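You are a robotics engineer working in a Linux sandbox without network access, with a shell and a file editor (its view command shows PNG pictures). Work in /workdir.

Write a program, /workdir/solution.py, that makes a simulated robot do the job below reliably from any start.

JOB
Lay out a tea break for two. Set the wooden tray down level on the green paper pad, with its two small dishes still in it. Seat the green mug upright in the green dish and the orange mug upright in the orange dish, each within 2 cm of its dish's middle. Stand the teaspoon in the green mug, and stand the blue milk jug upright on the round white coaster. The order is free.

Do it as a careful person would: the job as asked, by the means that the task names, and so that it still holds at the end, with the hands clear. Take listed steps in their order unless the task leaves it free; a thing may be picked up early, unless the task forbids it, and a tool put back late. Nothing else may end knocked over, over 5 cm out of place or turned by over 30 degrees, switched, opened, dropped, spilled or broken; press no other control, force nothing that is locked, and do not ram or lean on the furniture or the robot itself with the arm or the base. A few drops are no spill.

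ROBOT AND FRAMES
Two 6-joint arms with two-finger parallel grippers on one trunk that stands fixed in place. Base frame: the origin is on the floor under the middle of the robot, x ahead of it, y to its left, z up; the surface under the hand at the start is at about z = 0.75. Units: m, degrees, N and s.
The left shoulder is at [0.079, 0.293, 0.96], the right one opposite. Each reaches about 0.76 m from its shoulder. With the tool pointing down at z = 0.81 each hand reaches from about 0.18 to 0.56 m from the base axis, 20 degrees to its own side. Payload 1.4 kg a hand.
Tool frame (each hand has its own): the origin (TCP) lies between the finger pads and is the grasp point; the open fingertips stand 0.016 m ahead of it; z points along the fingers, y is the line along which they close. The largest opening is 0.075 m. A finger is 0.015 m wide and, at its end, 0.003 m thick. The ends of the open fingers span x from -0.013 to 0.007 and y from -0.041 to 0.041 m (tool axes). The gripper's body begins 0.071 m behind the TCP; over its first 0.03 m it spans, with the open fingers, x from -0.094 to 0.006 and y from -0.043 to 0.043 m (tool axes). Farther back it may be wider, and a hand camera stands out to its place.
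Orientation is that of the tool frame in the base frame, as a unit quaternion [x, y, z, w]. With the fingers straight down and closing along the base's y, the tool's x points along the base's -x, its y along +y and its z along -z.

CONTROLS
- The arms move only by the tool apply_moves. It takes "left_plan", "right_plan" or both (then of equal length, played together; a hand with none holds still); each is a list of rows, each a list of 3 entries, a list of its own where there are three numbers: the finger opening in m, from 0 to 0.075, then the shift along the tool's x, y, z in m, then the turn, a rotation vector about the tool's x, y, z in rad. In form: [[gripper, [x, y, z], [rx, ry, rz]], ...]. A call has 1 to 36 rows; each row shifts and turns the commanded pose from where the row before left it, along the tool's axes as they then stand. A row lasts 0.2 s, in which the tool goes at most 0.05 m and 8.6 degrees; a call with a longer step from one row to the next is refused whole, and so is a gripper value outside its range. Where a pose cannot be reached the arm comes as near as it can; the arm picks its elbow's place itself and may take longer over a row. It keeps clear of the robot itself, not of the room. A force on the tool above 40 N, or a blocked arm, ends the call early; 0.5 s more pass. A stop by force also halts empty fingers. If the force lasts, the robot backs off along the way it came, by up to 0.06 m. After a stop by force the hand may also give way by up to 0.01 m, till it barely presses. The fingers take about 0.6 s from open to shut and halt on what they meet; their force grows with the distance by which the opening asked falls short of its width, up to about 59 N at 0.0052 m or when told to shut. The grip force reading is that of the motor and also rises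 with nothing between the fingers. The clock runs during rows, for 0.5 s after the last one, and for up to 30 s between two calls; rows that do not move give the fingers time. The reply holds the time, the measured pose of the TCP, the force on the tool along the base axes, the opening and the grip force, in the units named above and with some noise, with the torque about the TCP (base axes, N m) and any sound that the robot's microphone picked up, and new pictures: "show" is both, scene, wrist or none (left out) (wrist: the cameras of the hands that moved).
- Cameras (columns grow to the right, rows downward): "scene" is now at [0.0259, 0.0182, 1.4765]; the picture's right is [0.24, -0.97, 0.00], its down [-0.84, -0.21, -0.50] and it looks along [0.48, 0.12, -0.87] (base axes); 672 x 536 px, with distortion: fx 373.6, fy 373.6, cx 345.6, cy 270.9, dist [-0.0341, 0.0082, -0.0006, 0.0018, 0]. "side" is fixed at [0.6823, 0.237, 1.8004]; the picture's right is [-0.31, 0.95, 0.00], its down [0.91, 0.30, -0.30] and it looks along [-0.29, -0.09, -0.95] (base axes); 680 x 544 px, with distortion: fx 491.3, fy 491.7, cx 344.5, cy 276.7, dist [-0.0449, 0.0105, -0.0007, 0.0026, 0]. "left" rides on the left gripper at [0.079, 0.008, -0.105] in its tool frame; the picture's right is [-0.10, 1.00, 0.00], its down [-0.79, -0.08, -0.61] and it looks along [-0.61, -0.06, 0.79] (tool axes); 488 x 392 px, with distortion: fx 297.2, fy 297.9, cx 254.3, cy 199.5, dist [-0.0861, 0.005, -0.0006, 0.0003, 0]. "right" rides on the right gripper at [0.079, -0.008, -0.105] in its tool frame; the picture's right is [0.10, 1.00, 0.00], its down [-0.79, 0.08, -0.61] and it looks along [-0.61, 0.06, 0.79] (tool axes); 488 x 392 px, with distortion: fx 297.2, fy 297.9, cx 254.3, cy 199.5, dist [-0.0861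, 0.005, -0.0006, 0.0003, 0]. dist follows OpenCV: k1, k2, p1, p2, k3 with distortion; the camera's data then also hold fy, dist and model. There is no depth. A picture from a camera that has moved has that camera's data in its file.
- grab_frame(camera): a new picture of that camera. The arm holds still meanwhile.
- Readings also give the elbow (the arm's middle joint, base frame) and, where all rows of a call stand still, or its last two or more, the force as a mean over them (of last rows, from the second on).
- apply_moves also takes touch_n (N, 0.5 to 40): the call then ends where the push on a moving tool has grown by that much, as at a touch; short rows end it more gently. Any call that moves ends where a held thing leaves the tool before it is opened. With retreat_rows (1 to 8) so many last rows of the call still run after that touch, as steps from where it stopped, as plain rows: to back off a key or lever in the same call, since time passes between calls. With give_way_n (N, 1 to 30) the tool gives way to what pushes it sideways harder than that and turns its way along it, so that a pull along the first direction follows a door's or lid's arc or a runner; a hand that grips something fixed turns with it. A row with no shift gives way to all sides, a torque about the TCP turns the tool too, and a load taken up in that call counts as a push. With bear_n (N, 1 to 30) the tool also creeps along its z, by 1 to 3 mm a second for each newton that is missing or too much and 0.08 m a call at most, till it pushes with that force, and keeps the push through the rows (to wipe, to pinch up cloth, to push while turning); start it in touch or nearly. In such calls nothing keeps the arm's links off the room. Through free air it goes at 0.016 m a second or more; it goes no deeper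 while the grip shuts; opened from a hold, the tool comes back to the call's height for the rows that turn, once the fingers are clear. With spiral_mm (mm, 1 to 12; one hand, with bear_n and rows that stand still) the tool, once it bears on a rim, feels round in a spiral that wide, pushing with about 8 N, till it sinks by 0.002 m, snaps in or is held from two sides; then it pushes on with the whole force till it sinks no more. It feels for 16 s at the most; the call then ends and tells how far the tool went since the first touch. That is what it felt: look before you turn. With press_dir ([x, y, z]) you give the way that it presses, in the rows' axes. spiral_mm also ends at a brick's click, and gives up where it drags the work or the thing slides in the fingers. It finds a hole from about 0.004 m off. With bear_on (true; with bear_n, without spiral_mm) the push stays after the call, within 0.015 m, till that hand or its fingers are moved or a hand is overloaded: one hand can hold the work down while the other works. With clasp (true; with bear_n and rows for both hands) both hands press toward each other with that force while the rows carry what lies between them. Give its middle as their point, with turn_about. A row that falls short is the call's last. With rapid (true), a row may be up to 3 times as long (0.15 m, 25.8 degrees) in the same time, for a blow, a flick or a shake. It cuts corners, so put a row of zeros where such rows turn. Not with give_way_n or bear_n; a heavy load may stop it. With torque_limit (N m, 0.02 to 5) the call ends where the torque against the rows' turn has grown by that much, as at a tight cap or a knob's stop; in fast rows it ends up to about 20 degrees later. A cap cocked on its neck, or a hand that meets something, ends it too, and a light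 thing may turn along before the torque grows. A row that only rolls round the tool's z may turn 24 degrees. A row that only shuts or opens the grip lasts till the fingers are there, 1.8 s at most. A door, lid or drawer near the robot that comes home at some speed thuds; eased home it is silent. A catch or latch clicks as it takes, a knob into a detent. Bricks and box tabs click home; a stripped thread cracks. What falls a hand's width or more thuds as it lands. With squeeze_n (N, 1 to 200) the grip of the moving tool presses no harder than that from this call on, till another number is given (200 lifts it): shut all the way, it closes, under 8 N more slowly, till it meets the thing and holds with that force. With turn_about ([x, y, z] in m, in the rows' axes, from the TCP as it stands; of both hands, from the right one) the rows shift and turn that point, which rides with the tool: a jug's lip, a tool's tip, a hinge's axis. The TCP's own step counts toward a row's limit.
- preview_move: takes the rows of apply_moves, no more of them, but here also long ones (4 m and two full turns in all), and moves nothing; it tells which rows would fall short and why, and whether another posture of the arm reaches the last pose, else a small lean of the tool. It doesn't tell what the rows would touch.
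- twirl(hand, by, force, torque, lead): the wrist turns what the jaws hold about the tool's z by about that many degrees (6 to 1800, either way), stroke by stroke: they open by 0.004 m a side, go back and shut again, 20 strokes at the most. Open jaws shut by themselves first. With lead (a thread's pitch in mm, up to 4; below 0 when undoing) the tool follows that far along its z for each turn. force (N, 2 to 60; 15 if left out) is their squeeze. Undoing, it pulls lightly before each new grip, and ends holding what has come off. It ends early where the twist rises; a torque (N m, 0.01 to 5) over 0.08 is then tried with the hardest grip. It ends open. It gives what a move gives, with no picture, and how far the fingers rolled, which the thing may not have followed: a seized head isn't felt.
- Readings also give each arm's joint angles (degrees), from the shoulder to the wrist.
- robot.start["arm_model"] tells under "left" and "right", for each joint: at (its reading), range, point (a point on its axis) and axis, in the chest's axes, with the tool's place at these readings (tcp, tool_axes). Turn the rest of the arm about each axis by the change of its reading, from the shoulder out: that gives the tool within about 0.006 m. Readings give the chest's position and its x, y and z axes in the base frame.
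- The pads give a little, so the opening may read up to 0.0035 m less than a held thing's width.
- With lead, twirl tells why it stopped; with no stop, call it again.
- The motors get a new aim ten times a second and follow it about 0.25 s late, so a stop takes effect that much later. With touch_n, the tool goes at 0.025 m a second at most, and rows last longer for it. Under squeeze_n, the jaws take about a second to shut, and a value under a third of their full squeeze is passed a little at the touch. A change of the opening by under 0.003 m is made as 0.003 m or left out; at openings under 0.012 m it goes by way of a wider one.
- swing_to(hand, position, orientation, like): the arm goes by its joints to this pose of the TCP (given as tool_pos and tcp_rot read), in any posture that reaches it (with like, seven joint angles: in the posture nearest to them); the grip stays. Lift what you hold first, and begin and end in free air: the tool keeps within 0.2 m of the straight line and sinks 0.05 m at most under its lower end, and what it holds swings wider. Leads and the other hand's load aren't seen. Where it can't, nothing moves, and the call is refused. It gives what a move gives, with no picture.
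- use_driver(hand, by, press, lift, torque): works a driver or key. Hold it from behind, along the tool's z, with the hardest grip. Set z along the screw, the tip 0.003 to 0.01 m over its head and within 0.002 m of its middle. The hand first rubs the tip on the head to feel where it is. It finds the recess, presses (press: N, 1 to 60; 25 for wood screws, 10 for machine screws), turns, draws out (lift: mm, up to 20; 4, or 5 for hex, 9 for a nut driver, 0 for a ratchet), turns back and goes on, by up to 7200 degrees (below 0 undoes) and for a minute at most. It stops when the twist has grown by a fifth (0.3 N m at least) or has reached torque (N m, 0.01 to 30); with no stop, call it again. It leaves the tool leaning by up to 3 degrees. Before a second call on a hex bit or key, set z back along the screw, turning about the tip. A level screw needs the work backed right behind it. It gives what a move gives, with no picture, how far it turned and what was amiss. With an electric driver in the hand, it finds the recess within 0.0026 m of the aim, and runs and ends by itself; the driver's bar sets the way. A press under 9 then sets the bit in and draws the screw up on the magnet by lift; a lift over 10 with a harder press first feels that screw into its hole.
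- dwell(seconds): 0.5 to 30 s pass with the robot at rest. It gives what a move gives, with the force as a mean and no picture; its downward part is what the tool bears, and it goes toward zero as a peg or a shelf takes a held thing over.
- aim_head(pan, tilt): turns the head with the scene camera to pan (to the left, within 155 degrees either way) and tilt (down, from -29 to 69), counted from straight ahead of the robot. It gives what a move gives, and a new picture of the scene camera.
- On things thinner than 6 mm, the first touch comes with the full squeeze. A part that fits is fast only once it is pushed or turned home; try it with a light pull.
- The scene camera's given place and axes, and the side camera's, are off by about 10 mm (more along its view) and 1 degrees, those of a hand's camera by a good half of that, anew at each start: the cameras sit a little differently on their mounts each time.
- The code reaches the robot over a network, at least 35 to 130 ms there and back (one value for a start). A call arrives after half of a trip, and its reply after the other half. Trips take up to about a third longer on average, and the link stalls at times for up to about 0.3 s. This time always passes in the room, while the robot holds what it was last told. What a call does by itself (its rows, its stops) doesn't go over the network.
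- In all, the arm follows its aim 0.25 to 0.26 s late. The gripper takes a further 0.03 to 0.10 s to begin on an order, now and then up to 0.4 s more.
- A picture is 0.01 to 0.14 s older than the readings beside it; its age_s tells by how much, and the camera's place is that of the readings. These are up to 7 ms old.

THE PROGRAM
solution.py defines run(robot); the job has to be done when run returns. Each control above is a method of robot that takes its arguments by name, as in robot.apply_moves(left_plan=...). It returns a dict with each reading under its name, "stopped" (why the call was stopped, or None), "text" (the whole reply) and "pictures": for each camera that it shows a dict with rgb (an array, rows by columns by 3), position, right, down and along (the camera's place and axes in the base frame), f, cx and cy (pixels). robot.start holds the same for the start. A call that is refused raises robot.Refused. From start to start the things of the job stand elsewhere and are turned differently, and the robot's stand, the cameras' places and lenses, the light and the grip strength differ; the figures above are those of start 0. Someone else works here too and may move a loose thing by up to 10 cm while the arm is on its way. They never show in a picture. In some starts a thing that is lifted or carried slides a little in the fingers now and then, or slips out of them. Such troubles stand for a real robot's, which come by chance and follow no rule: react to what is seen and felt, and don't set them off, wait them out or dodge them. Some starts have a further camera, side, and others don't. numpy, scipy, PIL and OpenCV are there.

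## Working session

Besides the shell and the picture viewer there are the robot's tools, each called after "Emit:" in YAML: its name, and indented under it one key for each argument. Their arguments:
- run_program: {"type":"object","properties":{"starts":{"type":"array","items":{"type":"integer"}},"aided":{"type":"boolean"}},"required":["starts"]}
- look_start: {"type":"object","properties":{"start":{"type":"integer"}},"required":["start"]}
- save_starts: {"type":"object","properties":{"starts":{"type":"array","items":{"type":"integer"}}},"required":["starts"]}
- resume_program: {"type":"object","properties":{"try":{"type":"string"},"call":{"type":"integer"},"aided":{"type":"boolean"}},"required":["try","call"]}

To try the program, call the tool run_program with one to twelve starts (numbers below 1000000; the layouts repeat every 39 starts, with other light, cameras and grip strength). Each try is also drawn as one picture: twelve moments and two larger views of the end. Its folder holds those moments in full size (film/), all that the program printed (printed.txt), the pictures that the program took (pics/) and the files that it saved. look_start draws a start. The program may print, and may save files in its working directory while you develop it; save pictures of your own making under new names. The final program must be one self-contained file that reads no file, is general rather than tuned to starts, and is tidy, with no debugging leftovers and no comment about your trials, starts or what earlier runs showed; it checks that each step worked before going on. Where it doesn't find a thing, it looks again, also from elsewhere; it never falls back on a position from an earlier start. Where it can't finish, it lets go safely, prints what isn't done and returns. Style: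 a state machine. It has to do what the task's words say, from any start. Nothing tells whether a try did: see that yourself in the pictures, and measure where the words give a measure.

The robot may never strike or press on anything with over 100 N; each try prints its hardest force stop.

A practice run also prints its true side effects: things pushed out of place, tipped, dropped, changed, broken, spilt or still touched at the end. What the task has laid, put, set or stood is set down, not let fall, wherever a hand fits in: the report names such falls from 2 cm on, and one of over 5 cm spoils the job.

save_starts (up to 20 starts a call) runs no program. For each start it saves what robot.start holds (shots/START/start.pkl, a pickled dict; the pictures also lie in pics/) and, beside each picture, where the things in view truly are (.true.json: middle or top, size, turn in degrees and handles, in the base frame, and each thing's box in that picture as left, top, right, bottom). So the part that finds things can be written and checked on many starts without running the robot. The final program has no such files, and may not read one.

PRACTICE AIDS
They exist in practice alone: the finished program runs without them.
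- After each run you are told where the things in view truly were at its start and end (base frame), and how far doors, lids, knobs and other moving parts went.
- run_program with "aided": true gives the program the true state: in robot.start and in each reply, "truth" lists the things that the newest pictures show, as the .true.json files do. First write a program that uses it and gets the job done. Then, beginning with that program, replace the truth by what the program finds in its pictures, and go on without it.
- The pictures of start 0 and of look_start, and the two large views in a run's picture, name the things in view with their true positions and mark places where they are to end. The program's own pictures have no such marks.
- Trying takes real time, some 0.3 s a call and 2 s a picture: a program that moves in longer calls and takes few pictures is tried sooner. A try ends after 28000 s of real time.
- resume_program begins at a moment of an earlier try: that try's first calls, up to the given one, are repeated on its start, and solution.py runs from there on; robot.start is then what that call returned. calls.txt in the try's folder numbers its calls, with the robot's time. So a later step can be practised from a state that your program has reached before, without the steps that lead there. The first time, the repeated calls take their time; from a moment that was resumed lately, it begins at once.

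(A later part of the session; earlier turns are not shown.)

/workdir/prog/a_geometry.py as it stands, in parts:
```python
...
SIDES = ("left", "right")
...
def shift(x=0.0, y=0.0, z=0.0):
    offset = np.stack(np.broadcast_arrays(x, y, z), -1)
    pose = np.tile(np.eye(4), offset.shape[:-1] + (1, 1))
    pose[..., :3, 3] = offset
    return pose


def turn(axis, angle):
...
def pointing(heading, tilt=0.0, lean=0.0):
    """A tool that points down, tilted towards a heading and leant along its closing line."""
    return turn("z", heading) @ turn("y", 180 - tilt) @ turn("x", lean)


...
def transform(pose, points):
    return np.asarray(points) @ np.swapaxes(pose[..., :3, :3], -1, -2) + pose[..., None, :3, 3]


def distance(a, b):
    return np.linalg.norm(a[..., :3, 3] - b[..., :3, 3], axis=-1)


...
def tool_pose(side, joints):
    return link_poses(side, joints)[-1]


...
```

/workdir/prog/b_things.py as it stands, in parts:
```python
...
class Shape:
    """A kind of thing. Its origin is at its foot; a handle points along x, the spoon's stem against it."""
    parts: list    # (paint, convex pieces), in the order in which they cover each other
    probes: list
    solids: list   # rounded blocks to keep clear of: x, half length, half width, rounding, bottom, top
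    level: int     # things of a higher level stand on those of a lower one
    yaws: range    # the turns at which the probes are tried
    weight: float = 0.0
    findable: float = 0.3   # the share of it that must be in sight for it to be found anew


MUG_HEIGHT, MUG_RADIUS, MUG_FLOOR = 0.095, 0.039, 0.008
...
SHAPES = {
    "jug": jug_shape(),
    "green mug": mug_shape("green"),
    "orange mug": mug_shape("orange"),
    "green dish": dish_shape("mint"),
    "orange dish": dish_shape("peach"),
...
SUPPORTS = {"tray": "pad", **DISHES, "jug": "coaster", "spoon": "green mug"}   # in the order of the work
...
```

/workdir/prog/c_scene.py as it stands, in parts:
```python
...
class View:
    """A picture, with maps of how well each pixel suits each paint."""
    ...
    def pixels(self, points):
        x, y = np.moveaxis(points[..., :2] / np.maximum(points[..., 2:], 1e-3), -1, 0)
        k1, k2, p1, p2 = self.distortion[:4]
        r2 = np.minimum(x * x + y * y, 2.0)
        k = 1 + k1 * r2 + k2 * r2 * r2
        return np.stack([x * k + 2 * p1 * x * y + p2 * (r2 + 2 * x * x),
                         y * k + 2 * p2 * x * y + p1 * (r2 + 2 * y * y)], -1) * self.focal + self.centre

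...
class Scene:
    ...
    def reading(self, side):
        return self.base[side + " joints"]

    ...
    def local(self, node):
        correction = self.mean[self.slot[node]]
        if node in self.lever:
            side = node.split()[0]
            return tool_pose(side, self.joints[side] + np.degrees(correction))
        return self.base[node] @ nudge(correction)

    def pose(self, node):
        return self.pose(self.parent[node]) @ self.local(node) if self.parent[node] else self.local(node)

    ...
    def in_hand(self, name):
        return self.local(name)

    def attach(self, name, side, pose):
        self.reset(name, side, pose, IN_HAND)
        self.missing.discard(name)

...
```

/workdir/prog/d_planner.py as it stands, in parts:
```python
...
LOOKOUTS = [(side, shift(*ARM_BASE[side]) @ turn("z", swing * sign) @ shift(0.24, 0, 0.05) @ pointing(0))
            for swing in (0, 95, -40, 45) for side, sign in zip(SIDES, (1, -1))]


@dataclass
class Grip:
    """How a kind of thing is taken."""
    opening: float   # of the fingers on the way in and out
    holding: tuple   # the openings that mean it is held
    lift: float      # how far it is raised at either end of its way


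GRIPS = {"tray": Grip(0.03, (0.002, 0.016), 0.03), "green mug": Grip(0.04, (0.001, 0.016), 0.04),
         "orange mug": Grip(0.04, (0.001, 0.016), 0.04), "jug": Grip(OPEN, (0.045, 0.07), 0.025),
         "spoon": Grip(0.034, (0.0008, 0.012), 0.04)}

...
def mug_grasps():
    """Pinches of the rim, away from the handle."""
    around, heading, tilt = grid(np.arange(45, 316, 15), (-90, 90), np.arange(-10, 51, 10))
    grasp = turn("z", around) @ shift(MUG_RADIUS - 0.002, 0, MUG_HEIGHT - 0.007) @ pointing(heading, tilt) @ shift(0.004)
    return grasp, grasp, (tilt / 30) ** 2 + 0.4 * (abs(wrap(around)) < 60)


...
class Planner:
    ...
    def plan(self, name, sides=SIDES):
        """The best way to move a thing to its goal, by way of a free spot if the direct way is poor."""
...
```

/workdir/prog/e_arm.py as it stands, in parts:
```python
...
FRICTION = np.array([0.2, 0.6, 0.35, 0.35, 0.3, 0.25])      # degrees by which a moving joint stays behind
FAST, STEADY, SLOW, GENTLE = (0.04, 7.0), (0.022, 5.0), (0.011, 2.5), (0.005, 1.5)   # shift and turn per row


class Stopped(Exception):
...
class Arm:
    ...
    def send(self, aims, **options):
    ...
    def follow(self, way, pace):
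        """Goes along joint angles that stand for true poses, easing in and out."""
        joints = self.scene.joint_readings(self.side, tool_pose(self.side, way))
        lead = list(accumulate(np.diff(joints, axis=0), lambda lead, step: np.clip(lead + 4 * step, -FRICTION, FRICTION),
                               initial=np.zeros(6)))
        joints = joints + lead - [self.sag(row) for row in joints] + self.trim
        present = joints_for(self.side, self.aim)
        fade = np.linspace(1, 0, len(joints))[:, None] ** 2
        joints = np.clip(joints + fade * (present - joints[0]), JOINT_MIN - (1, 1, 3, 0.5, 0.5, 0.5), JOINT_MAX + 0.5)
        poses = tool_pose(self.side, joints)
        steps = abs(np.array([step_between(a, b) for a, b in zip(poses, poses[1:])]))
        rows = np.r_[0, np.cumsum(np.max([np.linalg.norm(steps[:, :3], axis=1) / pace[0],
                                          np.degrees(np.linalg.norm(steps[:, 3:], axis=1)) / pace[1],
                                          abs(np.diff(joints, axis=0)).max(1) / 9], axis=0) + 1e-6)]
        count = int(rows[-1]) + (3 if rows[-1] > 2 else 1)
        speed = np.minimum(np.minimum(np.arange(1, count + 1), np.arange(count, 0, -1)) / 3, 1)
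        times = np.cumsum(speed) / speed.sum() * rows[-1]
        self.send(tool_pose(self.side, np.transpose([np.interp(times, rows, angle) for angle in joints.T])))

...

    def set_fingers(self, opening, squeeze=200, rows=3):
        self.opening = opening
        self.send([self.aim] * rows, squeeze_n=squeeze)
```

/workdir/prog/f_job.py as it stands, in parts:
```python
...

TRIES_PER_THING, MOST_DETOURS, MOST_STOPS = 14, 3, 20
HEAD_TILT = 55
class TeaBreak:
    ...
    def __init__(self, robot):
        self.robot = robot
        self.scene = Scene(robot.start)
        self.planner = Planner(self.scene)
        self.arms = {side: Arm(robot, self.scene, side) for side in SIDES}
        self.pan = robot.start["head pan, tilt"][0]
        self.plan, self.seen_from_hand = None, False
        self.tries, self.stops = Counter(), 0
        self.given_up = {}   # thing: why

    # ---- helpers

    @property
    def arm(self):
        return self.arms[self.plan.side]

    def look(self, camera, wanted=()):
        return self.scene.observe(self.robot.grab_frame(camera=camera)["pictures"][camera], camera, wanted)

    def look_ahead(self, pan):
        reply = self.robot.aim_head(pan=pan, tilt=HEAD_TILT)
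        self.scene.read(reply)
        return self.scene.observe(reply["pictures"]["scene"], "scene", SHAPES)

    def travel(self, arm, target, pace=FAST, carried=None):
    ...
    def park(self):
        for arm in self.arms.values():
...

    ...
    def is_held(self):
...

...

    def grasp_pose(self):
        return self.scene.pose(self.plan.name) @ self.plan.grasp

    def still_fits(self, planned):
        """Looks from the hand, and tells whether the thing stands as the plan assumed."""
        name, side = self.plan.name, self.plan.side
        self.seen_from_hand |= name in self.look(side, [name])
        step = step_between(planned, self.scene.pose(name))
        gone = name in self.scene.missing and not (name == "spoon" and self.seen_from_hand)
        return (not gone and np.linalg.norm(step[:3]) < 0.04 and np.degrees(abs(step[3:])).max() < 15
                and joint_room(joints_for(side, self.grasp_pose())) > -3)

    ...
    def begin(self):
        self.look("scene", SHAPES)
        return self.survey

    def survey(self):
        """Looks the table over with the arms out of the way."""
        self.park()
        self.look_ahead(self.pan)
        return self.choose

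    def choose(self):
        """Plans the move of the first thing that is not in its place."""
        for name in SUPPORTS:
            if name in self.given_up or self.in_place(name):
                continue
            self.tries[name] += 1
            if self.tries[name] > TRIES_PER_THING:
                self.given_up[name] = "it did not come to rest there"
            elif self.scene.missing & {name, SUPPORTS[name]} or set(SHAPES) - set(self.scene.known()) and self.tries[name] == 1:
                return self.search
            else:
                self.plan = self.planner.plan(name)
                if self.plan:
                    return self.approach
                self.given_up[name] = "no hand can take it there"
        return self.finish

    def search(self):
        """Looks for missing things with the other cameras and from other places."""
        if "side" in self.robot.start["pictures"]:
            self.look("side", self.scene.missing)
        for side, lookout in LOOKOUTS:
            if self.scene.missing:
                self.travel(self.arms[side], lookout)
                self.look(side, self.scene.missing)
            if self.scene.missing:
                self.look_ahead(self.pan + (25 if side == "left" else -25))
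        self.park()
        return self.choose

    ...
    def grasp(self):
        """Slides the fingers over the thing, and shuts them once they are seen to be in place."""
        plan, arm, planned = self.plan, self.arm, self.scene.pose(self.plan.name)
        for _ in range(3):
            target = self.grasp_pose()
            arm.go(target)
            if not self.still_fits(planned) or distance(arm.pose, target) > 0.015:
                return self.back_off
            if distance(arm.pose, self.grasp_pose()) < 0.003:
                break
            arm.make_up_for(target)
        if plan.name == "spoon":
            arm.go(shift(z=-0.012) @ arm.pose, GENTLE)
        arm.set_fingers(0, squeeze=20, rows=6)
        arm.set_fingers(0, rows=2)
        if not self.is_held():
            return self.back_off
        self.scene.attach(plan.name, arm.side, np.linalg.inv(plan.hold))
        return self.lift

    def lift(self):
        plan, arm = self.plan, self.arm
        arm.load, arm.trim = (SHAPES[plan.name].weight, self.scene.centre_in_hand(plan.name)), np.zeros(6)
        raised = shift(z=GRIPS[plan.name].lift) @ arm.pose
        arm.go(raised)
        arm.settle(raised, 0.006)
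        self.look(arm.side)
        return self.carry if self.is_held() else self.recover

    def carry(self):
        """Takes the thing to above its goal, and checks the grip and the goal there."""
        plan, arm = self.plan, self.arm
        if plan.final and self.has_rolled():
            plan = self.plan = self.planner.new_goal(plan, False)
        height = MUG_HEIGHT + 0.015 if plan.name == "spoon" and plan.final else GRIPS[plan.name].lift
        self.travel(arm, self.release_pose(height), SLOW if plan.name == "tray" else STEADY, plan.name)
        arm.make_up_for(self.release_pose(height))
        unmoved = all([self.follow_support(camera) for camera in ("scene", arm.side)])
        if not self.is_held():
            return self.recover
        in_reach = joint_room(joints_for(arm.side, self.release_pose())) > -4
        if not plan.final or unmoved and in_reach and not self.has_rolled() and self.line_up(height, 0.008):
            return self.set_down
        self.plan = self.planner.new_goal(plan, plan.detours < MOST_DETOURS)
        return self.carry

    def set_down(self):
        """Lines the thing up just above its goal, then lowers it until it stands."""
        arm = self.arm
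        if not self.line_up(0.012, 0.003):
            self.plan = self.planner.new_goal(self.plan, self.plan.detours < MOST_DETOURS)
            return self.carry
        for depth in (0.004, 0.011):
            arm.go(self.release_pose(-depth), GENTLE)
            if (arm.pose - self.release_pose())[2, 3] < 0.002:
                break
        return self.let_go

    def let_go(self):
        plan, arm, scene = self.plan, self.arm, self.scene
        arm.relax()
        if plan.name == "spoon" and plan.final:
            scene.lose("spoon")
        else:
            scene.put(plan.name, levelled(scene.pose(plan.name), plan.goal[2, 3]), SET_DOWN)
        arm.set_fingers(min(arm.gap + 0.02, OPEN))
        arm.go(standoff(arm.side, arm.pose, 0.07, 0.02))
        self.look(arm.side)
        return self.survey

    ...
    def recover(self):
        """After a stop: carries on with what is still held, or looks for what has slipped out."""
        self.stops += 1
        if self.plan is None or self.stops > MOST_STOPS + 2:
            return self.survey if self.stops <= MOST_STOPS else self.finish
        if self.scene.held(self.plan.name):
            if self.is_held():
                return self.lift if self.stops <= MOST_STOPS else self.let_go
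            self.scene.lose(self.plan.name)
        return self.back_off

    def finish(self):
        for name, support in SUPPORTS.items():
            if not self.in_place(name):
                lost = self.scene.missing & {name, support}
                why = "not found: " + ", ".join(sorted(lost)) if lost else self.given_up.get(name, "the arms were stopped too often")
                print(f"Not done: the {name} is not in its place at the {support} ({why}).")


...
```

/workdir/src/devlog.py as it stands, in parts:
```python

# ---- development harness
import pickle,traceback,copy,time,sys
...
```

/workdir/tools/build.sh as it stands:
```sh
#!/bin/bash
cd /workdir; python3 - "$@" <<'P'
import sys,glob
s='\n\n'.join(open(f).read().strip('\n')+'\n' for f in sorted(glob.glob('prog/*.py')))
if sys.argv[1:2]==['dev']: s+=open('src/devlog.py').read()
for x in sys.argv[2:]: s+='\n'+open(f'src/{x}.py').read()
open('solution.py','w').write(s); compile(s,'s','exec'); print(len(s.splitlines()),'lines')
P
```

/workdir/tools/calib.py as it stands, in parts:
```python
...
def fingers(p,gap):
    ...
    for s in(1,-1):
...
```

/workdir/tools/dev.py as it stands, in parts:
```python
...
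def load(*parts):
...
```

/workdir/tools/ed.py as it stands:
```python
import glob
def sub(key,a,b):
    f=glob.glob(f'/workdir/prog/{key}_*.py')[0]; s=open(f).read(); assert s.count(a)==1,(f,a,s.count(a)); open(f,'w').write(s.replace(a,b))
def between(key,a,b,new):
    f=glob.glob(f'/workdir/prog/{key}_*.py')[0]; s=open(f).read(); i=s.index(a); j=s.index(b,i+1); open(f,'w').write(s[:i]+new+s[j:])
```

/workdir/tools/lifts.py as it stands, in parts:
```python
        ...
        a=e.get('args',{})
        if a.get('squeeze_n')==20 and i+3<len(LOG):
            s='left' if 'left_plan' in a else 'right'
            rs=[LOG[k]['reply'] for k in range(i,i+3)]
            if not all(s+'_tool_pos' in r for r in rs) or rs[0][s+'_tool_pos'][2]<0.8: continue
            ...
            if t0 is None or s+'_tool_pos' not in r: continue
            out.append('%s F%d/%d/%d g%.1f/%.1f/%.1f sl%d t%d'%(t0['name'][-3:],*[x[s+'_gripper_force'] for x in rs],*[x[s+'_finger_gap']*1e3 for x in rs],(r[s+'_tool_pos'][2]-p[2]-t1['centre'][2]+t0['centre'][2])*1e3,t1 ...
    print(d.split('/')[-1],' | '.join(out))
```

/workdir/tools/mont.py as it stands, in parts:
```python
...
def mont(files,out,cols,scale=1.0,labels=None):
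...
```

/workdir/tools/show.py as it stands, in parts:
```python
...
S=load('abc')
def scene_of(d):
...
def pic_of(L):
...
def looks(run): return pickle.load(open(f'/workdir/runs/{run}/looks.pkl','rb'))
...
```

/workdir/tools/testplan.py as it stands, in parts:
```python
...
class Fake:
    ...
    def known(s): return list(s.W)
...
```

```bash
cd /workdir && cat tools/evalfit.py; python3 - <<'P'
import sys; sys.path.insert(0,'tools')
from show import *
from scipy.optimize import least_squares
LK=looks('011_start21'); np.set_printoptions(precision=1)
sp=S.shift(.542,-.376,.75)@S.turn('z',-105)@S.shift(.048)
pts=S.transform(sp,[(-.118,0,.003),(0,0,.008),(-.07,0,.012)])
for a,obs in ((68,{0:(338,116)}),(69,{0:(222,203),1:(226,-5)}),(71,{0:(139,81),1:(160,184)}),(72,{0:(372,154),2:(337,216)}),(74,{0:(249,130)}),(77,{0:(255,222),1:(278,10)})):
    L=LK[a]; b=scene_of(L['before']); p=pic_of(L); v=S.View(p); q=b.joints['right']; M=b.local('right camera')
    px=lambda e: v.pixels(S.transform(np.linalg.inv(S.tool_pose('right',q+e)@M),pts))
    e0=np.array([1,-1,.5,-1.5,1.5,-1.3])
    f=lambda e: np.r_[np.concatenate([(px(e)[k]-o)/(2 if k<2 else 10) for k,o in obs.items()]),(e-e0)/[.3,.3,.3,2,2,2]]
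    r=least_squares(f,e0); print(a,q,'pred',[px(e0)[k] for k in obs],'->',r.x,round(r.cost,1))
P
```

```text
from show import *
name=sys.argv[1].replace('_',' '); rng=np.random.default_rng(0); ims=[];lab=[]; np.set_printoptions(precision=1); RES=[]
def reference(L):
    sc=scene_of(L['after']); p=pic_of(L); v=S.View(p); cam=L['camera']
    if len(sc.known())<9 or any(sc.held(k) for k in sc.known()) or any(t['tilt']>2 for t in L['truth']): return None
    W=true_poses(S,L['truth'],{k:sc.pose(k) for k in sc.known()}); W={k:w for k,w in W.items() if k in sc.base}
    if len(W)<2: return None
    off=np.median([(sc.pose(k)-W[k])[:3,3] for k in W if 'tray' not in k],0)*(1,1,0)
    for k in S.SHAPES:
        if k in W: sc.reset(k,None,S.shift(*off)@W[k],S.spread(.3,.2))
    sc.loosen(cam if cam in S.SIDES else cam+' camera',S.spread(4,1)); sc.covariance=sc.fit(v,cam,list(W)); return sc,v,p,cam,list(W)
for a in sys.argv[2:]:
    run,lo,hi=a.split(':'); LK=looks(run)
    for i in range(int(lo),int(hi)+1):
        ref=reference(LK[i])
        if not ref or name not in ref[4]: continue
        sc,v,p,cam,names=ref; T=sc.pose(name); h=sc.hidden_from(v,cam,name,names); P=(np.linalg.inv(sc.pose(cam+' camera'))@T)[None]
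        s,sh=v.match(S.SHAPES[name].probes,P,h); each=[v.match([q],P,h)[0][0] for q in S.SHAPES[name].probes]
        if sh[0]<.1: continue
        im=draw(S,sc,p,cam,1,names)
        sc.reset(name,None,T@S.nudge(rng.normal(size=6)*S.spread((3,3,0),(0,0,2))),S.spread((5,5,.5),(.3,.3,4))); sc.fit(v,cam,names); e=S.step_between(T,sc.pose(name))[[0,1,5]]*[1e3,1e3,57]
        RES.append(np.r_[s,sh,e]); 
        if s[0]<.65 and sh[0]>.3 or abs(e).max()>5: print(run[4:],i,cam,'%.2f %.2f'%(s[0],sh[0]),*['%.2f'%x for x in each],e); ims.append(cv2.resize(im,(488,392))); lab.append(i)
R=np.array(RES); print(len(R),'score',np.percentile(R[R[:,1]>.3,0],[0,10,50])*100,'err',np.percentile(abs(R[:,2:]),[50,90],0))
if ims: mont(ims[:8],'out/m1.png',4,1,lab[:8])
68 [  0.2  69.6  18.5  85.7  -0.6 -72.2] pred [array([326.8, 118.3])] -> [ 1.  -1.   0.5 -2.8  1.3 -1.3] 0.2
69 [  0.5  67.9  41.6  76.1   0.5 -70.7] pred [array([244.3, 191. ]), array([259.1, -49.6])] -> [ 0.9 -1.5  0.3  2.5  4.3 -1.3] 5.8
71 [  1.5  70.3  18.7  87.7  18.1 109.9] pred [array([172.6,  83.4]), array([188.4, 187.1])] -> [ 1.1 -1.1  0.4 -5.1  3.2 -3.4] 3.2
72 [  2.3  63.6  47.6  80.   17.8 113.9] pred [array([306.8, 131.2]), array([294.4, 190.5])] -> [ 1.1 -0.7  0.7  4.4 -2.1 -3.2] 8.0
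74 [ -4.7  61.4  36.   83.8 -10.5 -77.1] pred [array([259.4, 121.8])] -> [ 1.  -1.   0.5 -0.1  2.6 -1.2] 0.4
77 [ -3.5  65.7  51.4  63.7 -10.6 -73.7] pred [array([268.9, 210.6]), array([309.6, -77.3])] -> [ 0.4 -2.   0.1  2.1  6.8 -2.6] 18.1
```

```bash
cd /workdir && python3 - <<'P'
import sys; sys.path.insert(0,'tools')
from show import *
LK=looks('011_start21'); np.set_printoptions(precision=1)
for a,o in ((66,(265,121)),(68,(338,116)),(69,(222,203)),(71,(139,81)),(72,(372,154)),(74,(249,130)),(75,(266,177)),(77,(255,222))):
    L=LK[a]; p=pic_of(L); v=S.View(p); b=scene_of(L['before'])
    K=np.array([[v.focal[0],0,v.centre[0]],[0,v.focal[1],v.centre[1]],[0,0,1]]); u=cv2.undistortPoints(np.array([[o]],float),K,np.array(v.distortion,float))[0,0]
    out=[]
    for C in (v.given_pose,b.pose('right camera')):
        d=C[:3,:3]@np.r_[u,1]; out.append((C[:3,3]+d*(0.753-C[2,3])/d[2])[:2]*1e3)
    print(a,'cam',v.given_pose[:3,3]*1e3,'hit given',out[0],'hit est',out[1],'tcp',b.reading('right')[:3,3]*1e3)
P
```

```text
66 cam [ 547.1 -414.6  975.5] hit given [ 537.3 -314.7] hit est [ 559.7 -307.6] tcp [ 548.1 -334.3  870.8]
68 cam [ 556.1 -416.8  978.3] hit given [ 532.3 -313.5] hit est [ 560.  -305.6] tcp [ 581.9 -338.7  877.4]
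69 cam [ 530.  -414.6  902.8] hit given [ 560.7 -308.8] hit est [ 584.8 -298.4] tcp [ 537.7 -339.1  796.3]
71 cam [ 615.2 -191.3  949. ] hit given [ 536.9 -294.8] hit est [ 548.4 -290.9] tcp [ 601.2 -298.1  868.5]
72 cam [ 572.  -187.1  872.5] hit given [ 594.6 -329.8] hit est [ 603.2 -323.9] tcp [ 536.8 -293.4  801.6]
74 cam [ 527.6 -446.9  955.7] hit given [ 550.2 -308.2] hit est [ 578.9 -297.7] tcp [ 544.8 -352.1  869.3]
75 cam [ 533.7 -441.7  891.5] hit given [ 553.8 -306.4] hit est [ 572.4 -299.2] tcp [ 553.6 -346.3  803.8]
77 cam [ 529.4 -435.2  854.4] hit given [ 556.  -306.7] hit est [ 573.2 -298.3] tcp [ 548.5 -340.9  765.2]
```

```bash
cd /workdir && python3 - <<'P'
import sys; sys.path.insert(0,'tools')
from show import *
LK=looks('011_start21'); np.set_printoptions(precision=1)
for a,os_ in ((71,[(0,240),(66,270),(180,222),(350,160),(480,112)]),(72,[(2,162),(110,235),(215,277),(300,277),(480,277)]),(85,[(88,5),(125,135),(300,122),(480,104)])):
    L=LK[a]; p=pic_of(L); v=S.View(p)
    K=np.array([[v.focal[0],0,v.centre[0]],[0,v.focal[1],v.centre[1]],[0,0,1]]); C=v.given_pose; out=[]
    for o in os_:
        u=cv2.undistortPoints(np.array([[o]],float),K,np.array(v.distortion,float))[0,0]; d=C[:3,:3]@np.r_[u,1]; out.append(((C[:3,3]+d*(0.75-C[2,3])/d[2])[:2]*1e3).round())
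    print(a,*out,p['along'],p['right'])
ims=[pic_of(LK[a])['rgb'][...,::-1] for a in (71,72)]
cv2.imwrite('out/m1.png',np.hstack(ims))
P
```

```text
71 [ 268. -429.] [ 279. -535.] [ 487. -482.] [ 694. -443.] [ 828. -417.] [-0.1 -0.8 -0.6] [ 1.  -0.2  0.1]
72 [ 324. -296.] [ 330. -427.] [ 401. -567.] [ 521. -566.] [ 738. -578.] [-0.3 -0.8 -0.5] [ 1.  -0.3 -0.1]
85 [ 323. -413.] [ 330. -511.] [ 476. -511.] [ 622. -504.] [-0.1 -0.4 -0.9] [ 1.  -0.1 -0. ]
```

```bash
cd /workdir && python3 - <<'P'
import pickle
LOG=pickle.load(open('runs/011_start21/log.pkl','rb'))
rows=LOG[177]['args']['right_plan']
open('solution.py','w').write('''import pickle,numpy as np
ROWS=%r
def run(robot):
    out=[]
    def shot(tag):
        r=robot.dwell(seconds=0.5) if tag else None
        p=robot.grab_frame(camera="right")["pictures"]["right"]
        out.append((tag,p,r and r["right_joint angles"]))
    shot(""); shot("wait"); robot.dwell(seconds=2); shot("wait2")
    robot.apply_moves(right_plan=ROWS)
    shot(""); shot("wait"); robot.dwell(seconds=2); shot("wait2")
    robot.apply_moves(right_plan=[[0.034,[0,0,-0.005],[0,0,0]]]*4)
    shot(""); shot("wait")
    pickle.dump(out,open("exp.pkl","wb"))
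'''%rows)
P
sed -n 174,179p runs/011_start21/calls.txt | cut -c1-150
```

```text
174 290.1 s aim_head
175 295.2 s apply_moves
176 295.2 s grab_frame
177 298.7 s apply_moves
178 298.8 s grab_frame
179 300.6 s apply_moves
```

Emit:
resume_program:
  try: "011_start21"
  call: 175
  aided: true

```text
start 21: the program ran to its end; ended at 310 s after 17 calls; force stops 0; side effects: none; picture: runs/012_start21/film.png
truly, at the start (base frame, m): finished work tray middle [0.65, -0.041, 0.765], turned -90.0 degrees; paper pad middle [0.423, -0.031, 0.753], turned -90.0 degrees; mug middle [0.333, 0.164, 0.797], turned -90.0 degrees; clay trinket dish middle [0.635, 0.003, 0.764], turned -90.0 degrees; mug middle [0.366, -0.26, 0.797], turned -90.0 degrees; clay trinket dish middle [0.665, -0.085, 0.764], turned -90.0 degrees; teaspoon middle [0.654, -0.342, 0.757], turned -89.0 degrees; milk jug middle [0.611, 0.373, 0.8], turned 87.0 degrees; coaster blank middle [0.727, 0.24, 0.752], turned -119.0 degrees
truly, at the end (base frame, m): finished work tray middle [0.42, -0.029, 0.772], turned -90.0 degrees; paper pad middle [0.423, -0.031, 0.753], turned -90.0 degrees; mug middle [0.411, 0.03, 0.827], turned 72.0 degrees; clay trinket dish middle [0.405, 0.015, 0.771], turned -89.0 degrees; mug middle [0.449, -0.079, 0.827], turned -31.0 degrees; clay trinket dish middle [0.435, -0.073, 0.771], turned -90.0 degrees; teaspoon middle [0.542, -0.376, 0.757], turned -105.0 degrees; milk jug middle [0.749, 0.243, 0.805], turned 16.0 degrees; coaster blank middle [0.727, 0.24, 0.752], turned -119.0 degrees
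```

```bash
cd /workdir && python3 - <<'P'
import sys; sys.path.insert(0,'tools')
from dev import *
E=pickle.load(open('runs/012_start21/exp.pkl','rb'))
for t,p,j in E: print(t,np.round(np.array(p['position'])*1e3),np.round(p['along'],3),j,p['age_s'])
mont([cv2.resize(p['rgb'][...,::-1],None,fx=.7,fy=.7) for t,p,j in E],'out/m1.png',4,1,[t for t,_,_ in E])
P
```

```text
 [ 615. -191.  948.] [-0.094 -0.813 -0.575] None 0.04
wait [ 616. -191.  950.] [-0.09  -0.813 -0.576] [1.5, 71.1, 0.0, 16.2, 88.7, 108.1, 109.9] 0.047
wait2 [ 616. -191.  950.] [-0.09  -0.813 -0.575] [1.5, 71.1, 0.0, 16.3, 88.7, 108.1, 110.0] 0.02
 [ 572. -188.  871.] [-0.272 -0.807 -0.524] None 0.033
wait [ 574. -187.  873.] [-0.266 -0.807 -0.528] [2.3, 63.8, 0.0, 46.8, 80.2, 107.8, 114.1] 0.03
wait2 [ 575. -187.  874.] [-0.265 -0.807 -0.528] [2.3, 63.8, 0.0, 46.8, 80.2, 107.8, 114.1] 0.046
 [ 580. -183.  894.] [-0.26  -0.807 -0.53 ] None 0.019
wait [ 580. -183.  894.] [-0.26  -0.807 -0.53 ] [2.8, 64.7, 0.0, 40.4, 85.3, 107.8, 114.7] 0.049
```

View /workdir/out/m1.png

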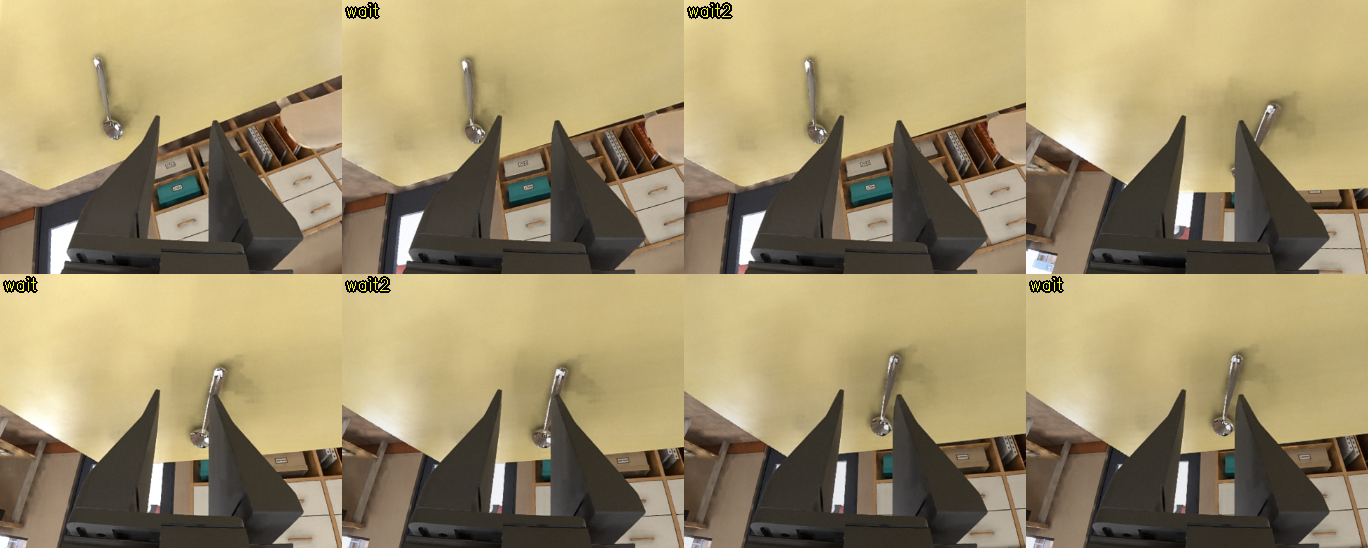

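```bash
cd /workdir && python3 - <<'P'
import sys; sys.path.insert(0,'tools')
from ed import *
# rest at the end of each move
sub('e','''        times = np.cumsum(speed) / speed.sum() * rows[-1]
''','''        times = np.cumsum(np.r_[speed, np.zeros(RESTING_ROWS)]) / speed.sum() * rows[-1]
''')
sub('e','''# shift and turn per row
''','''# shift and turn per row
RESTING_ROWS = 3   # at the end of a move: a picture only agrees with the readings once the hand is still
''')
sub('e','''    def set_fingers(self, opening, squeeze=200, rows=3):
        self.opening = opening
        self.send([self.aim] * rows, squeeze_n=squeeze)
''','''    def set_fingers(self, opening, squeeze=FULL_SQUEEZE, rows=3):
        self.opening = opening
        self.send([self.aim] * rows, squeeze_n=squeeze)
''')
sub('d','''@dataclass
class Grip:''','''FULL_SQUEEZE = 200


@dataclass
class Grip:''')
sub('d','''45) for side, sign in zip(SIDES, (1, -1))]


FULL''','''45) for side, sign in zip(SIDES, (1, -1))]
FULL''')
sub('d','''    lift: float      # how far it is raised at either end of its way
''','''    lift: float      # how far it is raised at either end of its way
    squeeze: float = FULL_SQUEEZE
''')
sub('d','Grip(0.034, (0.0008, 0.012), 0.04)','Grip(0.034, (0.0008, 0.012), 0.04, 25)')
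sub('d','shift(MUG_RADIUS - 0.002, 0, MUG_HEIGHT - 0.007) @ pointing(heading, tilt) @ shift(0.004)','shift(MUG_RADIUS - 0.002, 0, MUG_HEIGHT - 0.012) @ pointing(heading, tilt) @ shift(0.005)')
sub('f','''        arm.set_fingers(0, squeeze=20, rows=6)
        arm.set_fingers(0, rows=2)
''','''        arm.set_fingers(0, GRIPS[plan.name].squeeze, rows=8)
''')
sub('f','''        self.look(arm.side)
        return self.carry if self.is_held() else self.recover
''','''        self.look(arm.side)
        if not self.is_held():
            return self.recover
        if self.has_slid():
            self.plan = replace(plan, goal=plan.origin, final=False)
            return self.set_down
        return self.carry
''')
sub('f','''    def grasp_pose(self):''','''    def has_slid(self):
        return distance(np.linalg.inv(self.scene.in_hand(self.plan.name)), self.plan.hold) > 0.011

    def grasp_pose(self):''')
sub('f','''    def lift(self):
''','''    def lift(self):
        """Raises the thing a little, and puts it back if it does not stay fast between the fingers."""
''')
sub('f','''        for depth in (0.004, 0.011):
''','''        for depth in (0.0,) if self.into_mug else (0.004, 0.011):
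''')
sub('f','''    def look(self, camera''','''    @property
    def into_mug(self):
        return self.plan.name == "spoon" and self.plan.final

    def look(self, camera''')
sub('f','MUG_HEIGHT + 0.015 if plan.name == "spoon" and plan.final else','MUG_HEIGHT + 0.015 if self.into_mug else')
sub('f','''        if plan.name == "spoon" and plan.final:
            scene.lose''','''        if self.into_mug:
            scene.lose''')
# first look
sub('f','''        self.look("scene", SHAPES)
        return self.survey
''','''        """A first look, past the arms. It only serves to move them aside; all things are then sought anew."""
        self.look("scene", SHAPES)
        self.scene.missing = set(SHAPES)
        return self.survey
''')
sub('b','    findable: float = 0.3 ','    findable: float = 0.4 ')
# searches
between('f','            self.tries[name] += 1\n','    def search(self)','''            self.tries[name] += 1
            lost = self.scene.missing & {name, SUPPORTS[name]}
            if self.tries[name] > TRIES_PER_THING:
                self.given_up[name] = "it did not come to rest there"
            elif any(self.vain_searches[thing] >= MOST_SEARCHES for thing in lost):
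                self.given_up[name] = "not found: " + ", ".join(sorted(lost))
            elif lost or set(SHAPES) - set(self.scene.known()) - set(self.vain_searches):
                return self.search
            else:
                self.plan = self.planner.plan(name)
                if self.plan:
                    return self.approach
                self.given_up[name] = "no hand can take it there"
        return self.finish

''')
sub('f','''        self.park()
        return self.choose
''','''        self.vain_searches.update(self.scene.missing)
        self.park()
        return self.choose
''')
sub('f','self.tries, self.stops = Counter(), 0','self.tries, self.vain_searches, self.stops = Counter(), Counter(), 0')
sub('f','TRIES_PER_THING, MOST_DETOURS, MOST_STOPS = 14, 3, 20','TRIES_PER_THING, MOST_SEARCHES, MOST_DETOURS, MOST_STOPS = 14, 2, 3, 20')
between('f','                lost = self.scene.missing & {name, support}\n','                print(f"Not done','''                why = self.given_up.get(name, "the arms were stopped too often")
''')
sub('f','''        gone = name in self.scene.missing and not (name == "spoon" and self.seen_from_hand)
        return (not gone and np''','''        return (name not in self.scene.missing and np''')
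P
sed -i 's/# ---- development harness/# ---- development harness/' src/devlog.py; tools/build.sh dev; cat tools/testplan.py | head -30
```

```text
1588 lines
from dev import *
S=load('abd')
class Fake:
    def __init__(s,W):
        s.W=W; s.parent={k:None for k in W}; s.parent['green dish']=s.parent['orange dish']='tray'
    def is_bare(s,p,r): return np.full(len(p),True)
    def known(s): return list(s.W)
    def pose(s,n): return s.W[n]
    def move(s,n,T):
        for k in s.W:
            if s.parent[k]==n: s.W[k]=T@np.linalg.inv(s.W[n])@s.W[k]
        s.W[n]=T
def ang(T):
    return 'tilt%3.0f lean%3.0f'%(180-S.tilt_of(T),np.degrees(np.arcsin(T[2,1])))
for n in (map(int,sys.argv[1:]) if sys.argv[1:] else range(39)):
    sc=Fake(true_poses(S,truth(n))); P=S.Planner(sc); out=[]; t0=time.time()
    for name in ('tray','green mug','orange mug','jug','spoon'):
        for k in range(3):
            p=P.plan(name)
            if p is None: out.append(name+' NONE'); break
            a=sc.pose(p.name)@p.grasp; b=p.goal@p.hold
            out.append('%s%s %s %.1f %d/%d>%d'%(p.name[:3],'' if p.final else '*',p.side[0],p.cost,round(180-S.tilt_of(a)),round(np.degrees(np.arcsin(a[2,1]))),round(180-S.tilt_of(b))))
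            if name=='tray': out[-1]+=' @%s'%np.round((p.grasp@S.shift(z=.016))[:2,3]*1000).astype(int)
            sc.move(p.name,p.goal)
            if p.final: break
    print(n,' | '.join(out),'%.0fs'%(time.time()-t0),flush=True)
```

```bash
cd /workdir && python3 - <<'P'
import sys; sys.path.insert(0,'tools')
from ed import *
sub('f','set(SHAPES) - set(self.scene.known()) - set(self.vain_searches)','self.scene.missing - set(self.vain_searches)')
sub('f','''        self.scene.attach(plan.name''','''        plan.origin = self.scene.pose(plan.name)
        self.scene.attach(plan.name''')
sub('f','return self.lift if self.stops <= MOST_STOPS','return self.carry if self.stops <= MOST_STOPS')
P
tools/build.sh dev; sed -i "s/a.get('squeeze_n')==20 and/a.get('squeeze_n') and len(a.get('left_plan',a.get('right_plan')))==8 and/; s/rs=\[LOG\[k\]\['reply'\] for k in range(i,i+3)\]/rs=[LOG[k]['reply'] for k in range(i,i+2)]/; s#F%d/%d/%d g%.1f/%.1f/%.1f#F%d/%d g%.1f/%.1f#; s/k=i+3/k=i+2/" tools/lifts.py
```

```text
1589 lines
```

Emit:
run_program:
  starts: [7,8,9,11,15,17]
  aided: true

```text
start 7: the program ran to its end; ended at 377 s after 192 calls; force stops 0; side effects: none; picture: runs/013_start7/film.png
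truly, at the start (base frame, m): finished work tray middle [0.68, 0.0, 0.765], turned -90.0 degrees; paper pad middle [0.442, -0.001, 0.753], turned 176.0 degrees; mug middle [0.487, 0.342, 0.797], turned -90.0 degrees; clay trinket dish middle [0.665, 0.044, 0.764], turned -90.0 degrees; mug middle [0.488, -0.258, 0.797], turned -90.0 degrees; clay trinket dish middle [0.695, -0.044, 0.764], turned -90.0 degrees; teaspoon middle [0.644, -0.222, 0.757], turned -164.0 degrees; milk jug middle [0.616, 0.314, 0.8], turned 87.0 degrees; coaster blank middle [0.78, 0.267, 0.752], turned -24.0 degrees
truly, at the end (base frame, m): finished work tray middle [0.438, -0.002, 0.772], turned -94.0 degrees; paper pad middle [0.442, -0.001, 0.753], turned 175.0 degrees; mug middle [0.41, 0.044, 0.827], turned 174.0 degrees; clay trinket dish middle [0.427, 0.043, 0.771], turned -95.0 degrees; mug middle [0.464, -0.054, 0.827], turned -29.0 degrees; clay trinket dish middle [0.448, -0.048, 0.771], turned -95.0 degrees; teaspoon middle [0.448, 0.039, 0.85], turned -174.0 degrees; milk jug middle [0.789, 0.277, 0.805], turned 25.0 degrees; coaster blank middle [0.78, 0.267, 0.752], turned -24.0 degrees
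tries {'tray': 1, 'green mug': 1, 'orange mug': 1, 'jug': 1, 'spoon': 4} stops 1 t 376.6

start 8: the program ran to its end; ended at 373 s after 194 calls; force stops 0; side effects: none; picture: runs/013_start8/film.png
truly, at the start (base frame, m): finished work tray middle [0.6, 0.071, 0.765], turned -90.0 degrees; paper pad middle [0.353, 0.073, 0.753], turned 163.0 degrees; mug middle [0.457, 0.328, 0.797], turned -90.0 degrees; clay trinket dish middle [0.585, 0.115, 0.764], turned -90.0 degrees; mug middle [0.443, -0.318, 0.797], turned -90.0 degrees; clay trinket dish middle [0.615, 0.027, 0.764], turned -90.0 degrees; teaspoon middle [0.615, -0.263, 0.757], turned -117.0 degrees; milk jug middle [0.489, 0.532, 0.8], turned 67.0 degrees; coaster blank middle [0.7, 0.247, 0.752], turned 83.0 degrees
truly, at the end (base frame, m): finished work tray middle [0.355, 0.07, 0.772], turned -107.0 degrees; paper pad middle [0.353, 0.073, 0.753], turned 163.0 degrees; mug middle [0.34, 0.122, 0.827], turned 158.0 degrees; clay trinket dish middle [0.353, 0.117, 0.771], turned -107.0 degrees; mug middle [0.371, 0.017, 0.827], turned -23.0 degrees; clay trinket dish middle [0.356, 0.024, 0.771], turned -107.0 degrees; teaspoon middle [0.379, 0.125, 0.852], turned -144.0 degrees; milk jug middle [0.722, 0.252, 0.805], turned 14.0 degrees; coaster blank middle [0.7, 0.247, 0.752], turned 83.0 degrees
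tries {'tray': 2, 'green mug': 2, 'orange mug': 4, 'jug': 2, 'spoon': 5} stops 1 t 372.9

start 9: the program ran to its end; ended at 246 s after 137 calls; force stops 0; side effects: none; picture: runs/013_start9/film.png
truly, at the start (base frame, m): finished work tray middle [0.508, -0.412, 0.765], turned -135.0 degrees; paper pad middle [0.354, -0.244, 0.753], turned -135.0 degrees; mug middle [0.506, -0.008, 0.797], turned -135.0 degrees; clay trinket dish middle [0.528, -0.37, 0.764], turned -135.0 degrees; mug middle [0.233, -0.378, 0.797], turned -135.0 degrees; clay trinket dish middle [0.487, -0.453, 0.764], turned -135.0 degrees; teaspoon middle [0.254, -0.549, 0.757], turned 54.0 degrees; milk jug middle [0.641, -0.155, 0.8], turned -1.0 degrees; coaster blank middle [0.793, -0.353, 0.752], turned -160.0 degrees
truly, at the end (base frame, m): finished work tray middle [0.352, -0.248, 0.772], turned -135.0 degrees; paper pad middle [0.354, -0.244, 0.753], turned -135.0 degrees; mug middle [0.365, -0.196, 0.827], turned 130.0 degrees; clay trinket dish middle [0.373, -0.207, 0.771], turned -135.0 degrees; mug middle [0.318, -0.286, 0.827], turned 170.0 degrees; clay trinket dish middle [0.332, -0.29, 0.771], turned -135.0 degrees; teaspoon middle [0.39, -0.224, 0.85], turned 136.0 degrees; milk jug middle [0.813, -0.349, 0.805], turned 7.0 degrees; coaster blank middle [0.793, -0.353, 0.752], turned -160.0 degrees
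tries {'tray': 2, 'green mug': 1, 'orange mug': 1, 'jug': 1, 'spoon': 1} stops 0 t 246.3

start 11: the program ran to its end; ended at 528 s after 265 calls; force stops 0; side effects: none; picture: runs/013_start11/film.png
truly, at the start (base frame, m): finished work tray middle [0.55, 0.292, 0.765], turned -90.0 degrees; paper pad middle [0.323, 0.302, 0.753], turned -90.0 degrees; mug middle [0.2, 0.562, 0.797], turned -90.0 degrees; clay trinket dish middle [0.535, 0.336, 0.764], turned -90.0 degrees; mug middle [0.262, 0.125, 0.797], turned -90.0 degrees; clay trinket dish middle [0.565, 0.248, 0.764], turned -90.0 degrees; teaspoon middle [0.619, 0.014, 0.757], turned -154.0 degrees; milk jug middle [0.462, 0.552, 0.8], turned 124.0 degrees; coaster blank middle [0.663, 0.456, 0.752], turned 5.0 degrees
truly, at the end (base frame, m): finished work tray middle [0.327, 0.305, 0.772], turned -90.0 degrees; paper pad middle [0.322, 0.302, 0.753], turned -90.0 degrees; mug middle [0.2, 0.562, 0.797], turned -90.0 degrees; clay trinket dish middle [0.312, 0.349, 0.771], turned -90.0 degrees; mug middle [0.351, 0.25, 0.827], turned -58.0 degrees; clay trinket dish middle [0.341, 0.261, 0.771], turned -90.0 degrees; teaspoon middle [0.206, 0.345, 0.764], turned -112.0 degrees; milk jug middle [0.682, 0.468, 0.805], turned 35.0 degrees; coaster blank middle [0.663, 0.456, 0.752], turned 5.0 degrees
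Not done: the green mug is not in its place at the green dish (it did not come to rest there).
tries {'tray': 4, 'green mug': 15, 'orange mug': 4, 'jug': 2, 'spoon': 9} stops 0 t 527.6

start 15: the program ran to its end; ended at 358 s after 189 calls; force stops 0; side effects: none; picture: runs/013_start15/film.png
truly, at the start (base frame, m): finished work tray middle [0.65, -0.098, 0.765], turned -90.0 degrees; paper pad middle [0.417, -0.066, 0.753], turned 178.0 degrees; mug middle [0.436, 0.277, 0.797], turned -90.0 degrees; clay trinket dish middle [0.635, -0.054, 0.764], turned -90.0 degrees; mug middle [0.343, -0.496, 0.797], turned -90.0 degrees; clay trinket dish middle [0.665, -0.142, 0.764], turned -90.0 degrees; teaspoon middle [0.577, -0.409, 0.757], turned 76.0 degrees; milk jug middle [0.652, 0.324, 0.8], turned 44.0 degrees; coaster blank middle [0.612, 0.173, 0.752], turned -153.0 degrees
truly, at the end (base frame, m): finished work tray middle [0.42, -0.064, 0.772], turned -92.0 degrees; paper pad middle [0.415, -0.066, 0.753], turned 177.0 degrees; mug middle [0.388, -0.026, 0.827], turned -159.0 degrees; clay trinket dish middle [0.404, -0.021, 0.771], turned -91.0 degrees; mug middle [0.45, -0.114, 0.827], turned -30.0 degrees; clay trinket dish middle [0.435, -0.108, 0.771], turned -91.0 degrees; teaspoon middle [0.43, -0.022, 0.852], turned 168.0 degrees; milk jug middle [0.624, 0.173, 0.805], turned -4.0 degrees; coaster blank middle [0.612, 0.173, 0.752], turned -153.0 degrees
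tries {'tray': 2, 'green mug': 4, 'orange mug': 2, 'jug': 1, 'spoon': 1} stops 1 t 357.7

start 17: the program ran to its end; ended at 306 s after 167 calls; force stops 0; side effects: none; picture: runs/013_start17/film.png
truly, at the start (base frame, m): finished work tray middle [0.7, -0.019, 0.765], turned -90.0 degrees; paper pad middle [0.471, 0.005, 0.753], turned -169.0 degrees; mug middle [0.443, 0.291, 0.797], turned -90.0 degrees; clay trinket dish middle [0.685, 0.025, 0.764], turned -90.0 degrees; mug middle [0.421, -0.307, 0.797], turned -90.0 degrees; clay trinket dish middle [0.715, -0.063, 0.764], turned -90.0 degrees; teaspoon middle [0.672, -0.262, 0.757], turned -149.0 degrees; milk jug middle [0.551, 0.284, 0.8], turned -97.0 degrees; coaster blank middle [0.716, 0.403, 0.752], turned -90.0 degrees
truly, at the end (base frame, m): finished work tray middle [0.471, 0.008, 0.772], turned -78.0 degrees; paper pad middle [0.471, 0.005, 0.753], turned -169.0 degrees; mug middle [0.435, 0.045, 0.827], turned -173.0 degrees; clay trinket dish middle [0.447, 0.048, 0.771], turned -78.0 degrees; mug middle [0.489, -0.045, 0.827], turned -120.0 degrees; clay trinket dish middle [0.494, -0.032, 0.771], turned -78.0 degrees; teaspoon middle [0.473, 0.048, 0.85], turned -177.0 degrees; milk jug middle [0.744, 0.398, 0.805], turned -11.0 degrees; coaster blank middle [0.716, 0.403, 0.752], turned -90.0 degrees
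tries {'tray': 1, 'green mug': 1, 'orange mug': 2, 'jug': 1, 'spoon': 2} stops 0 t 306.2
```

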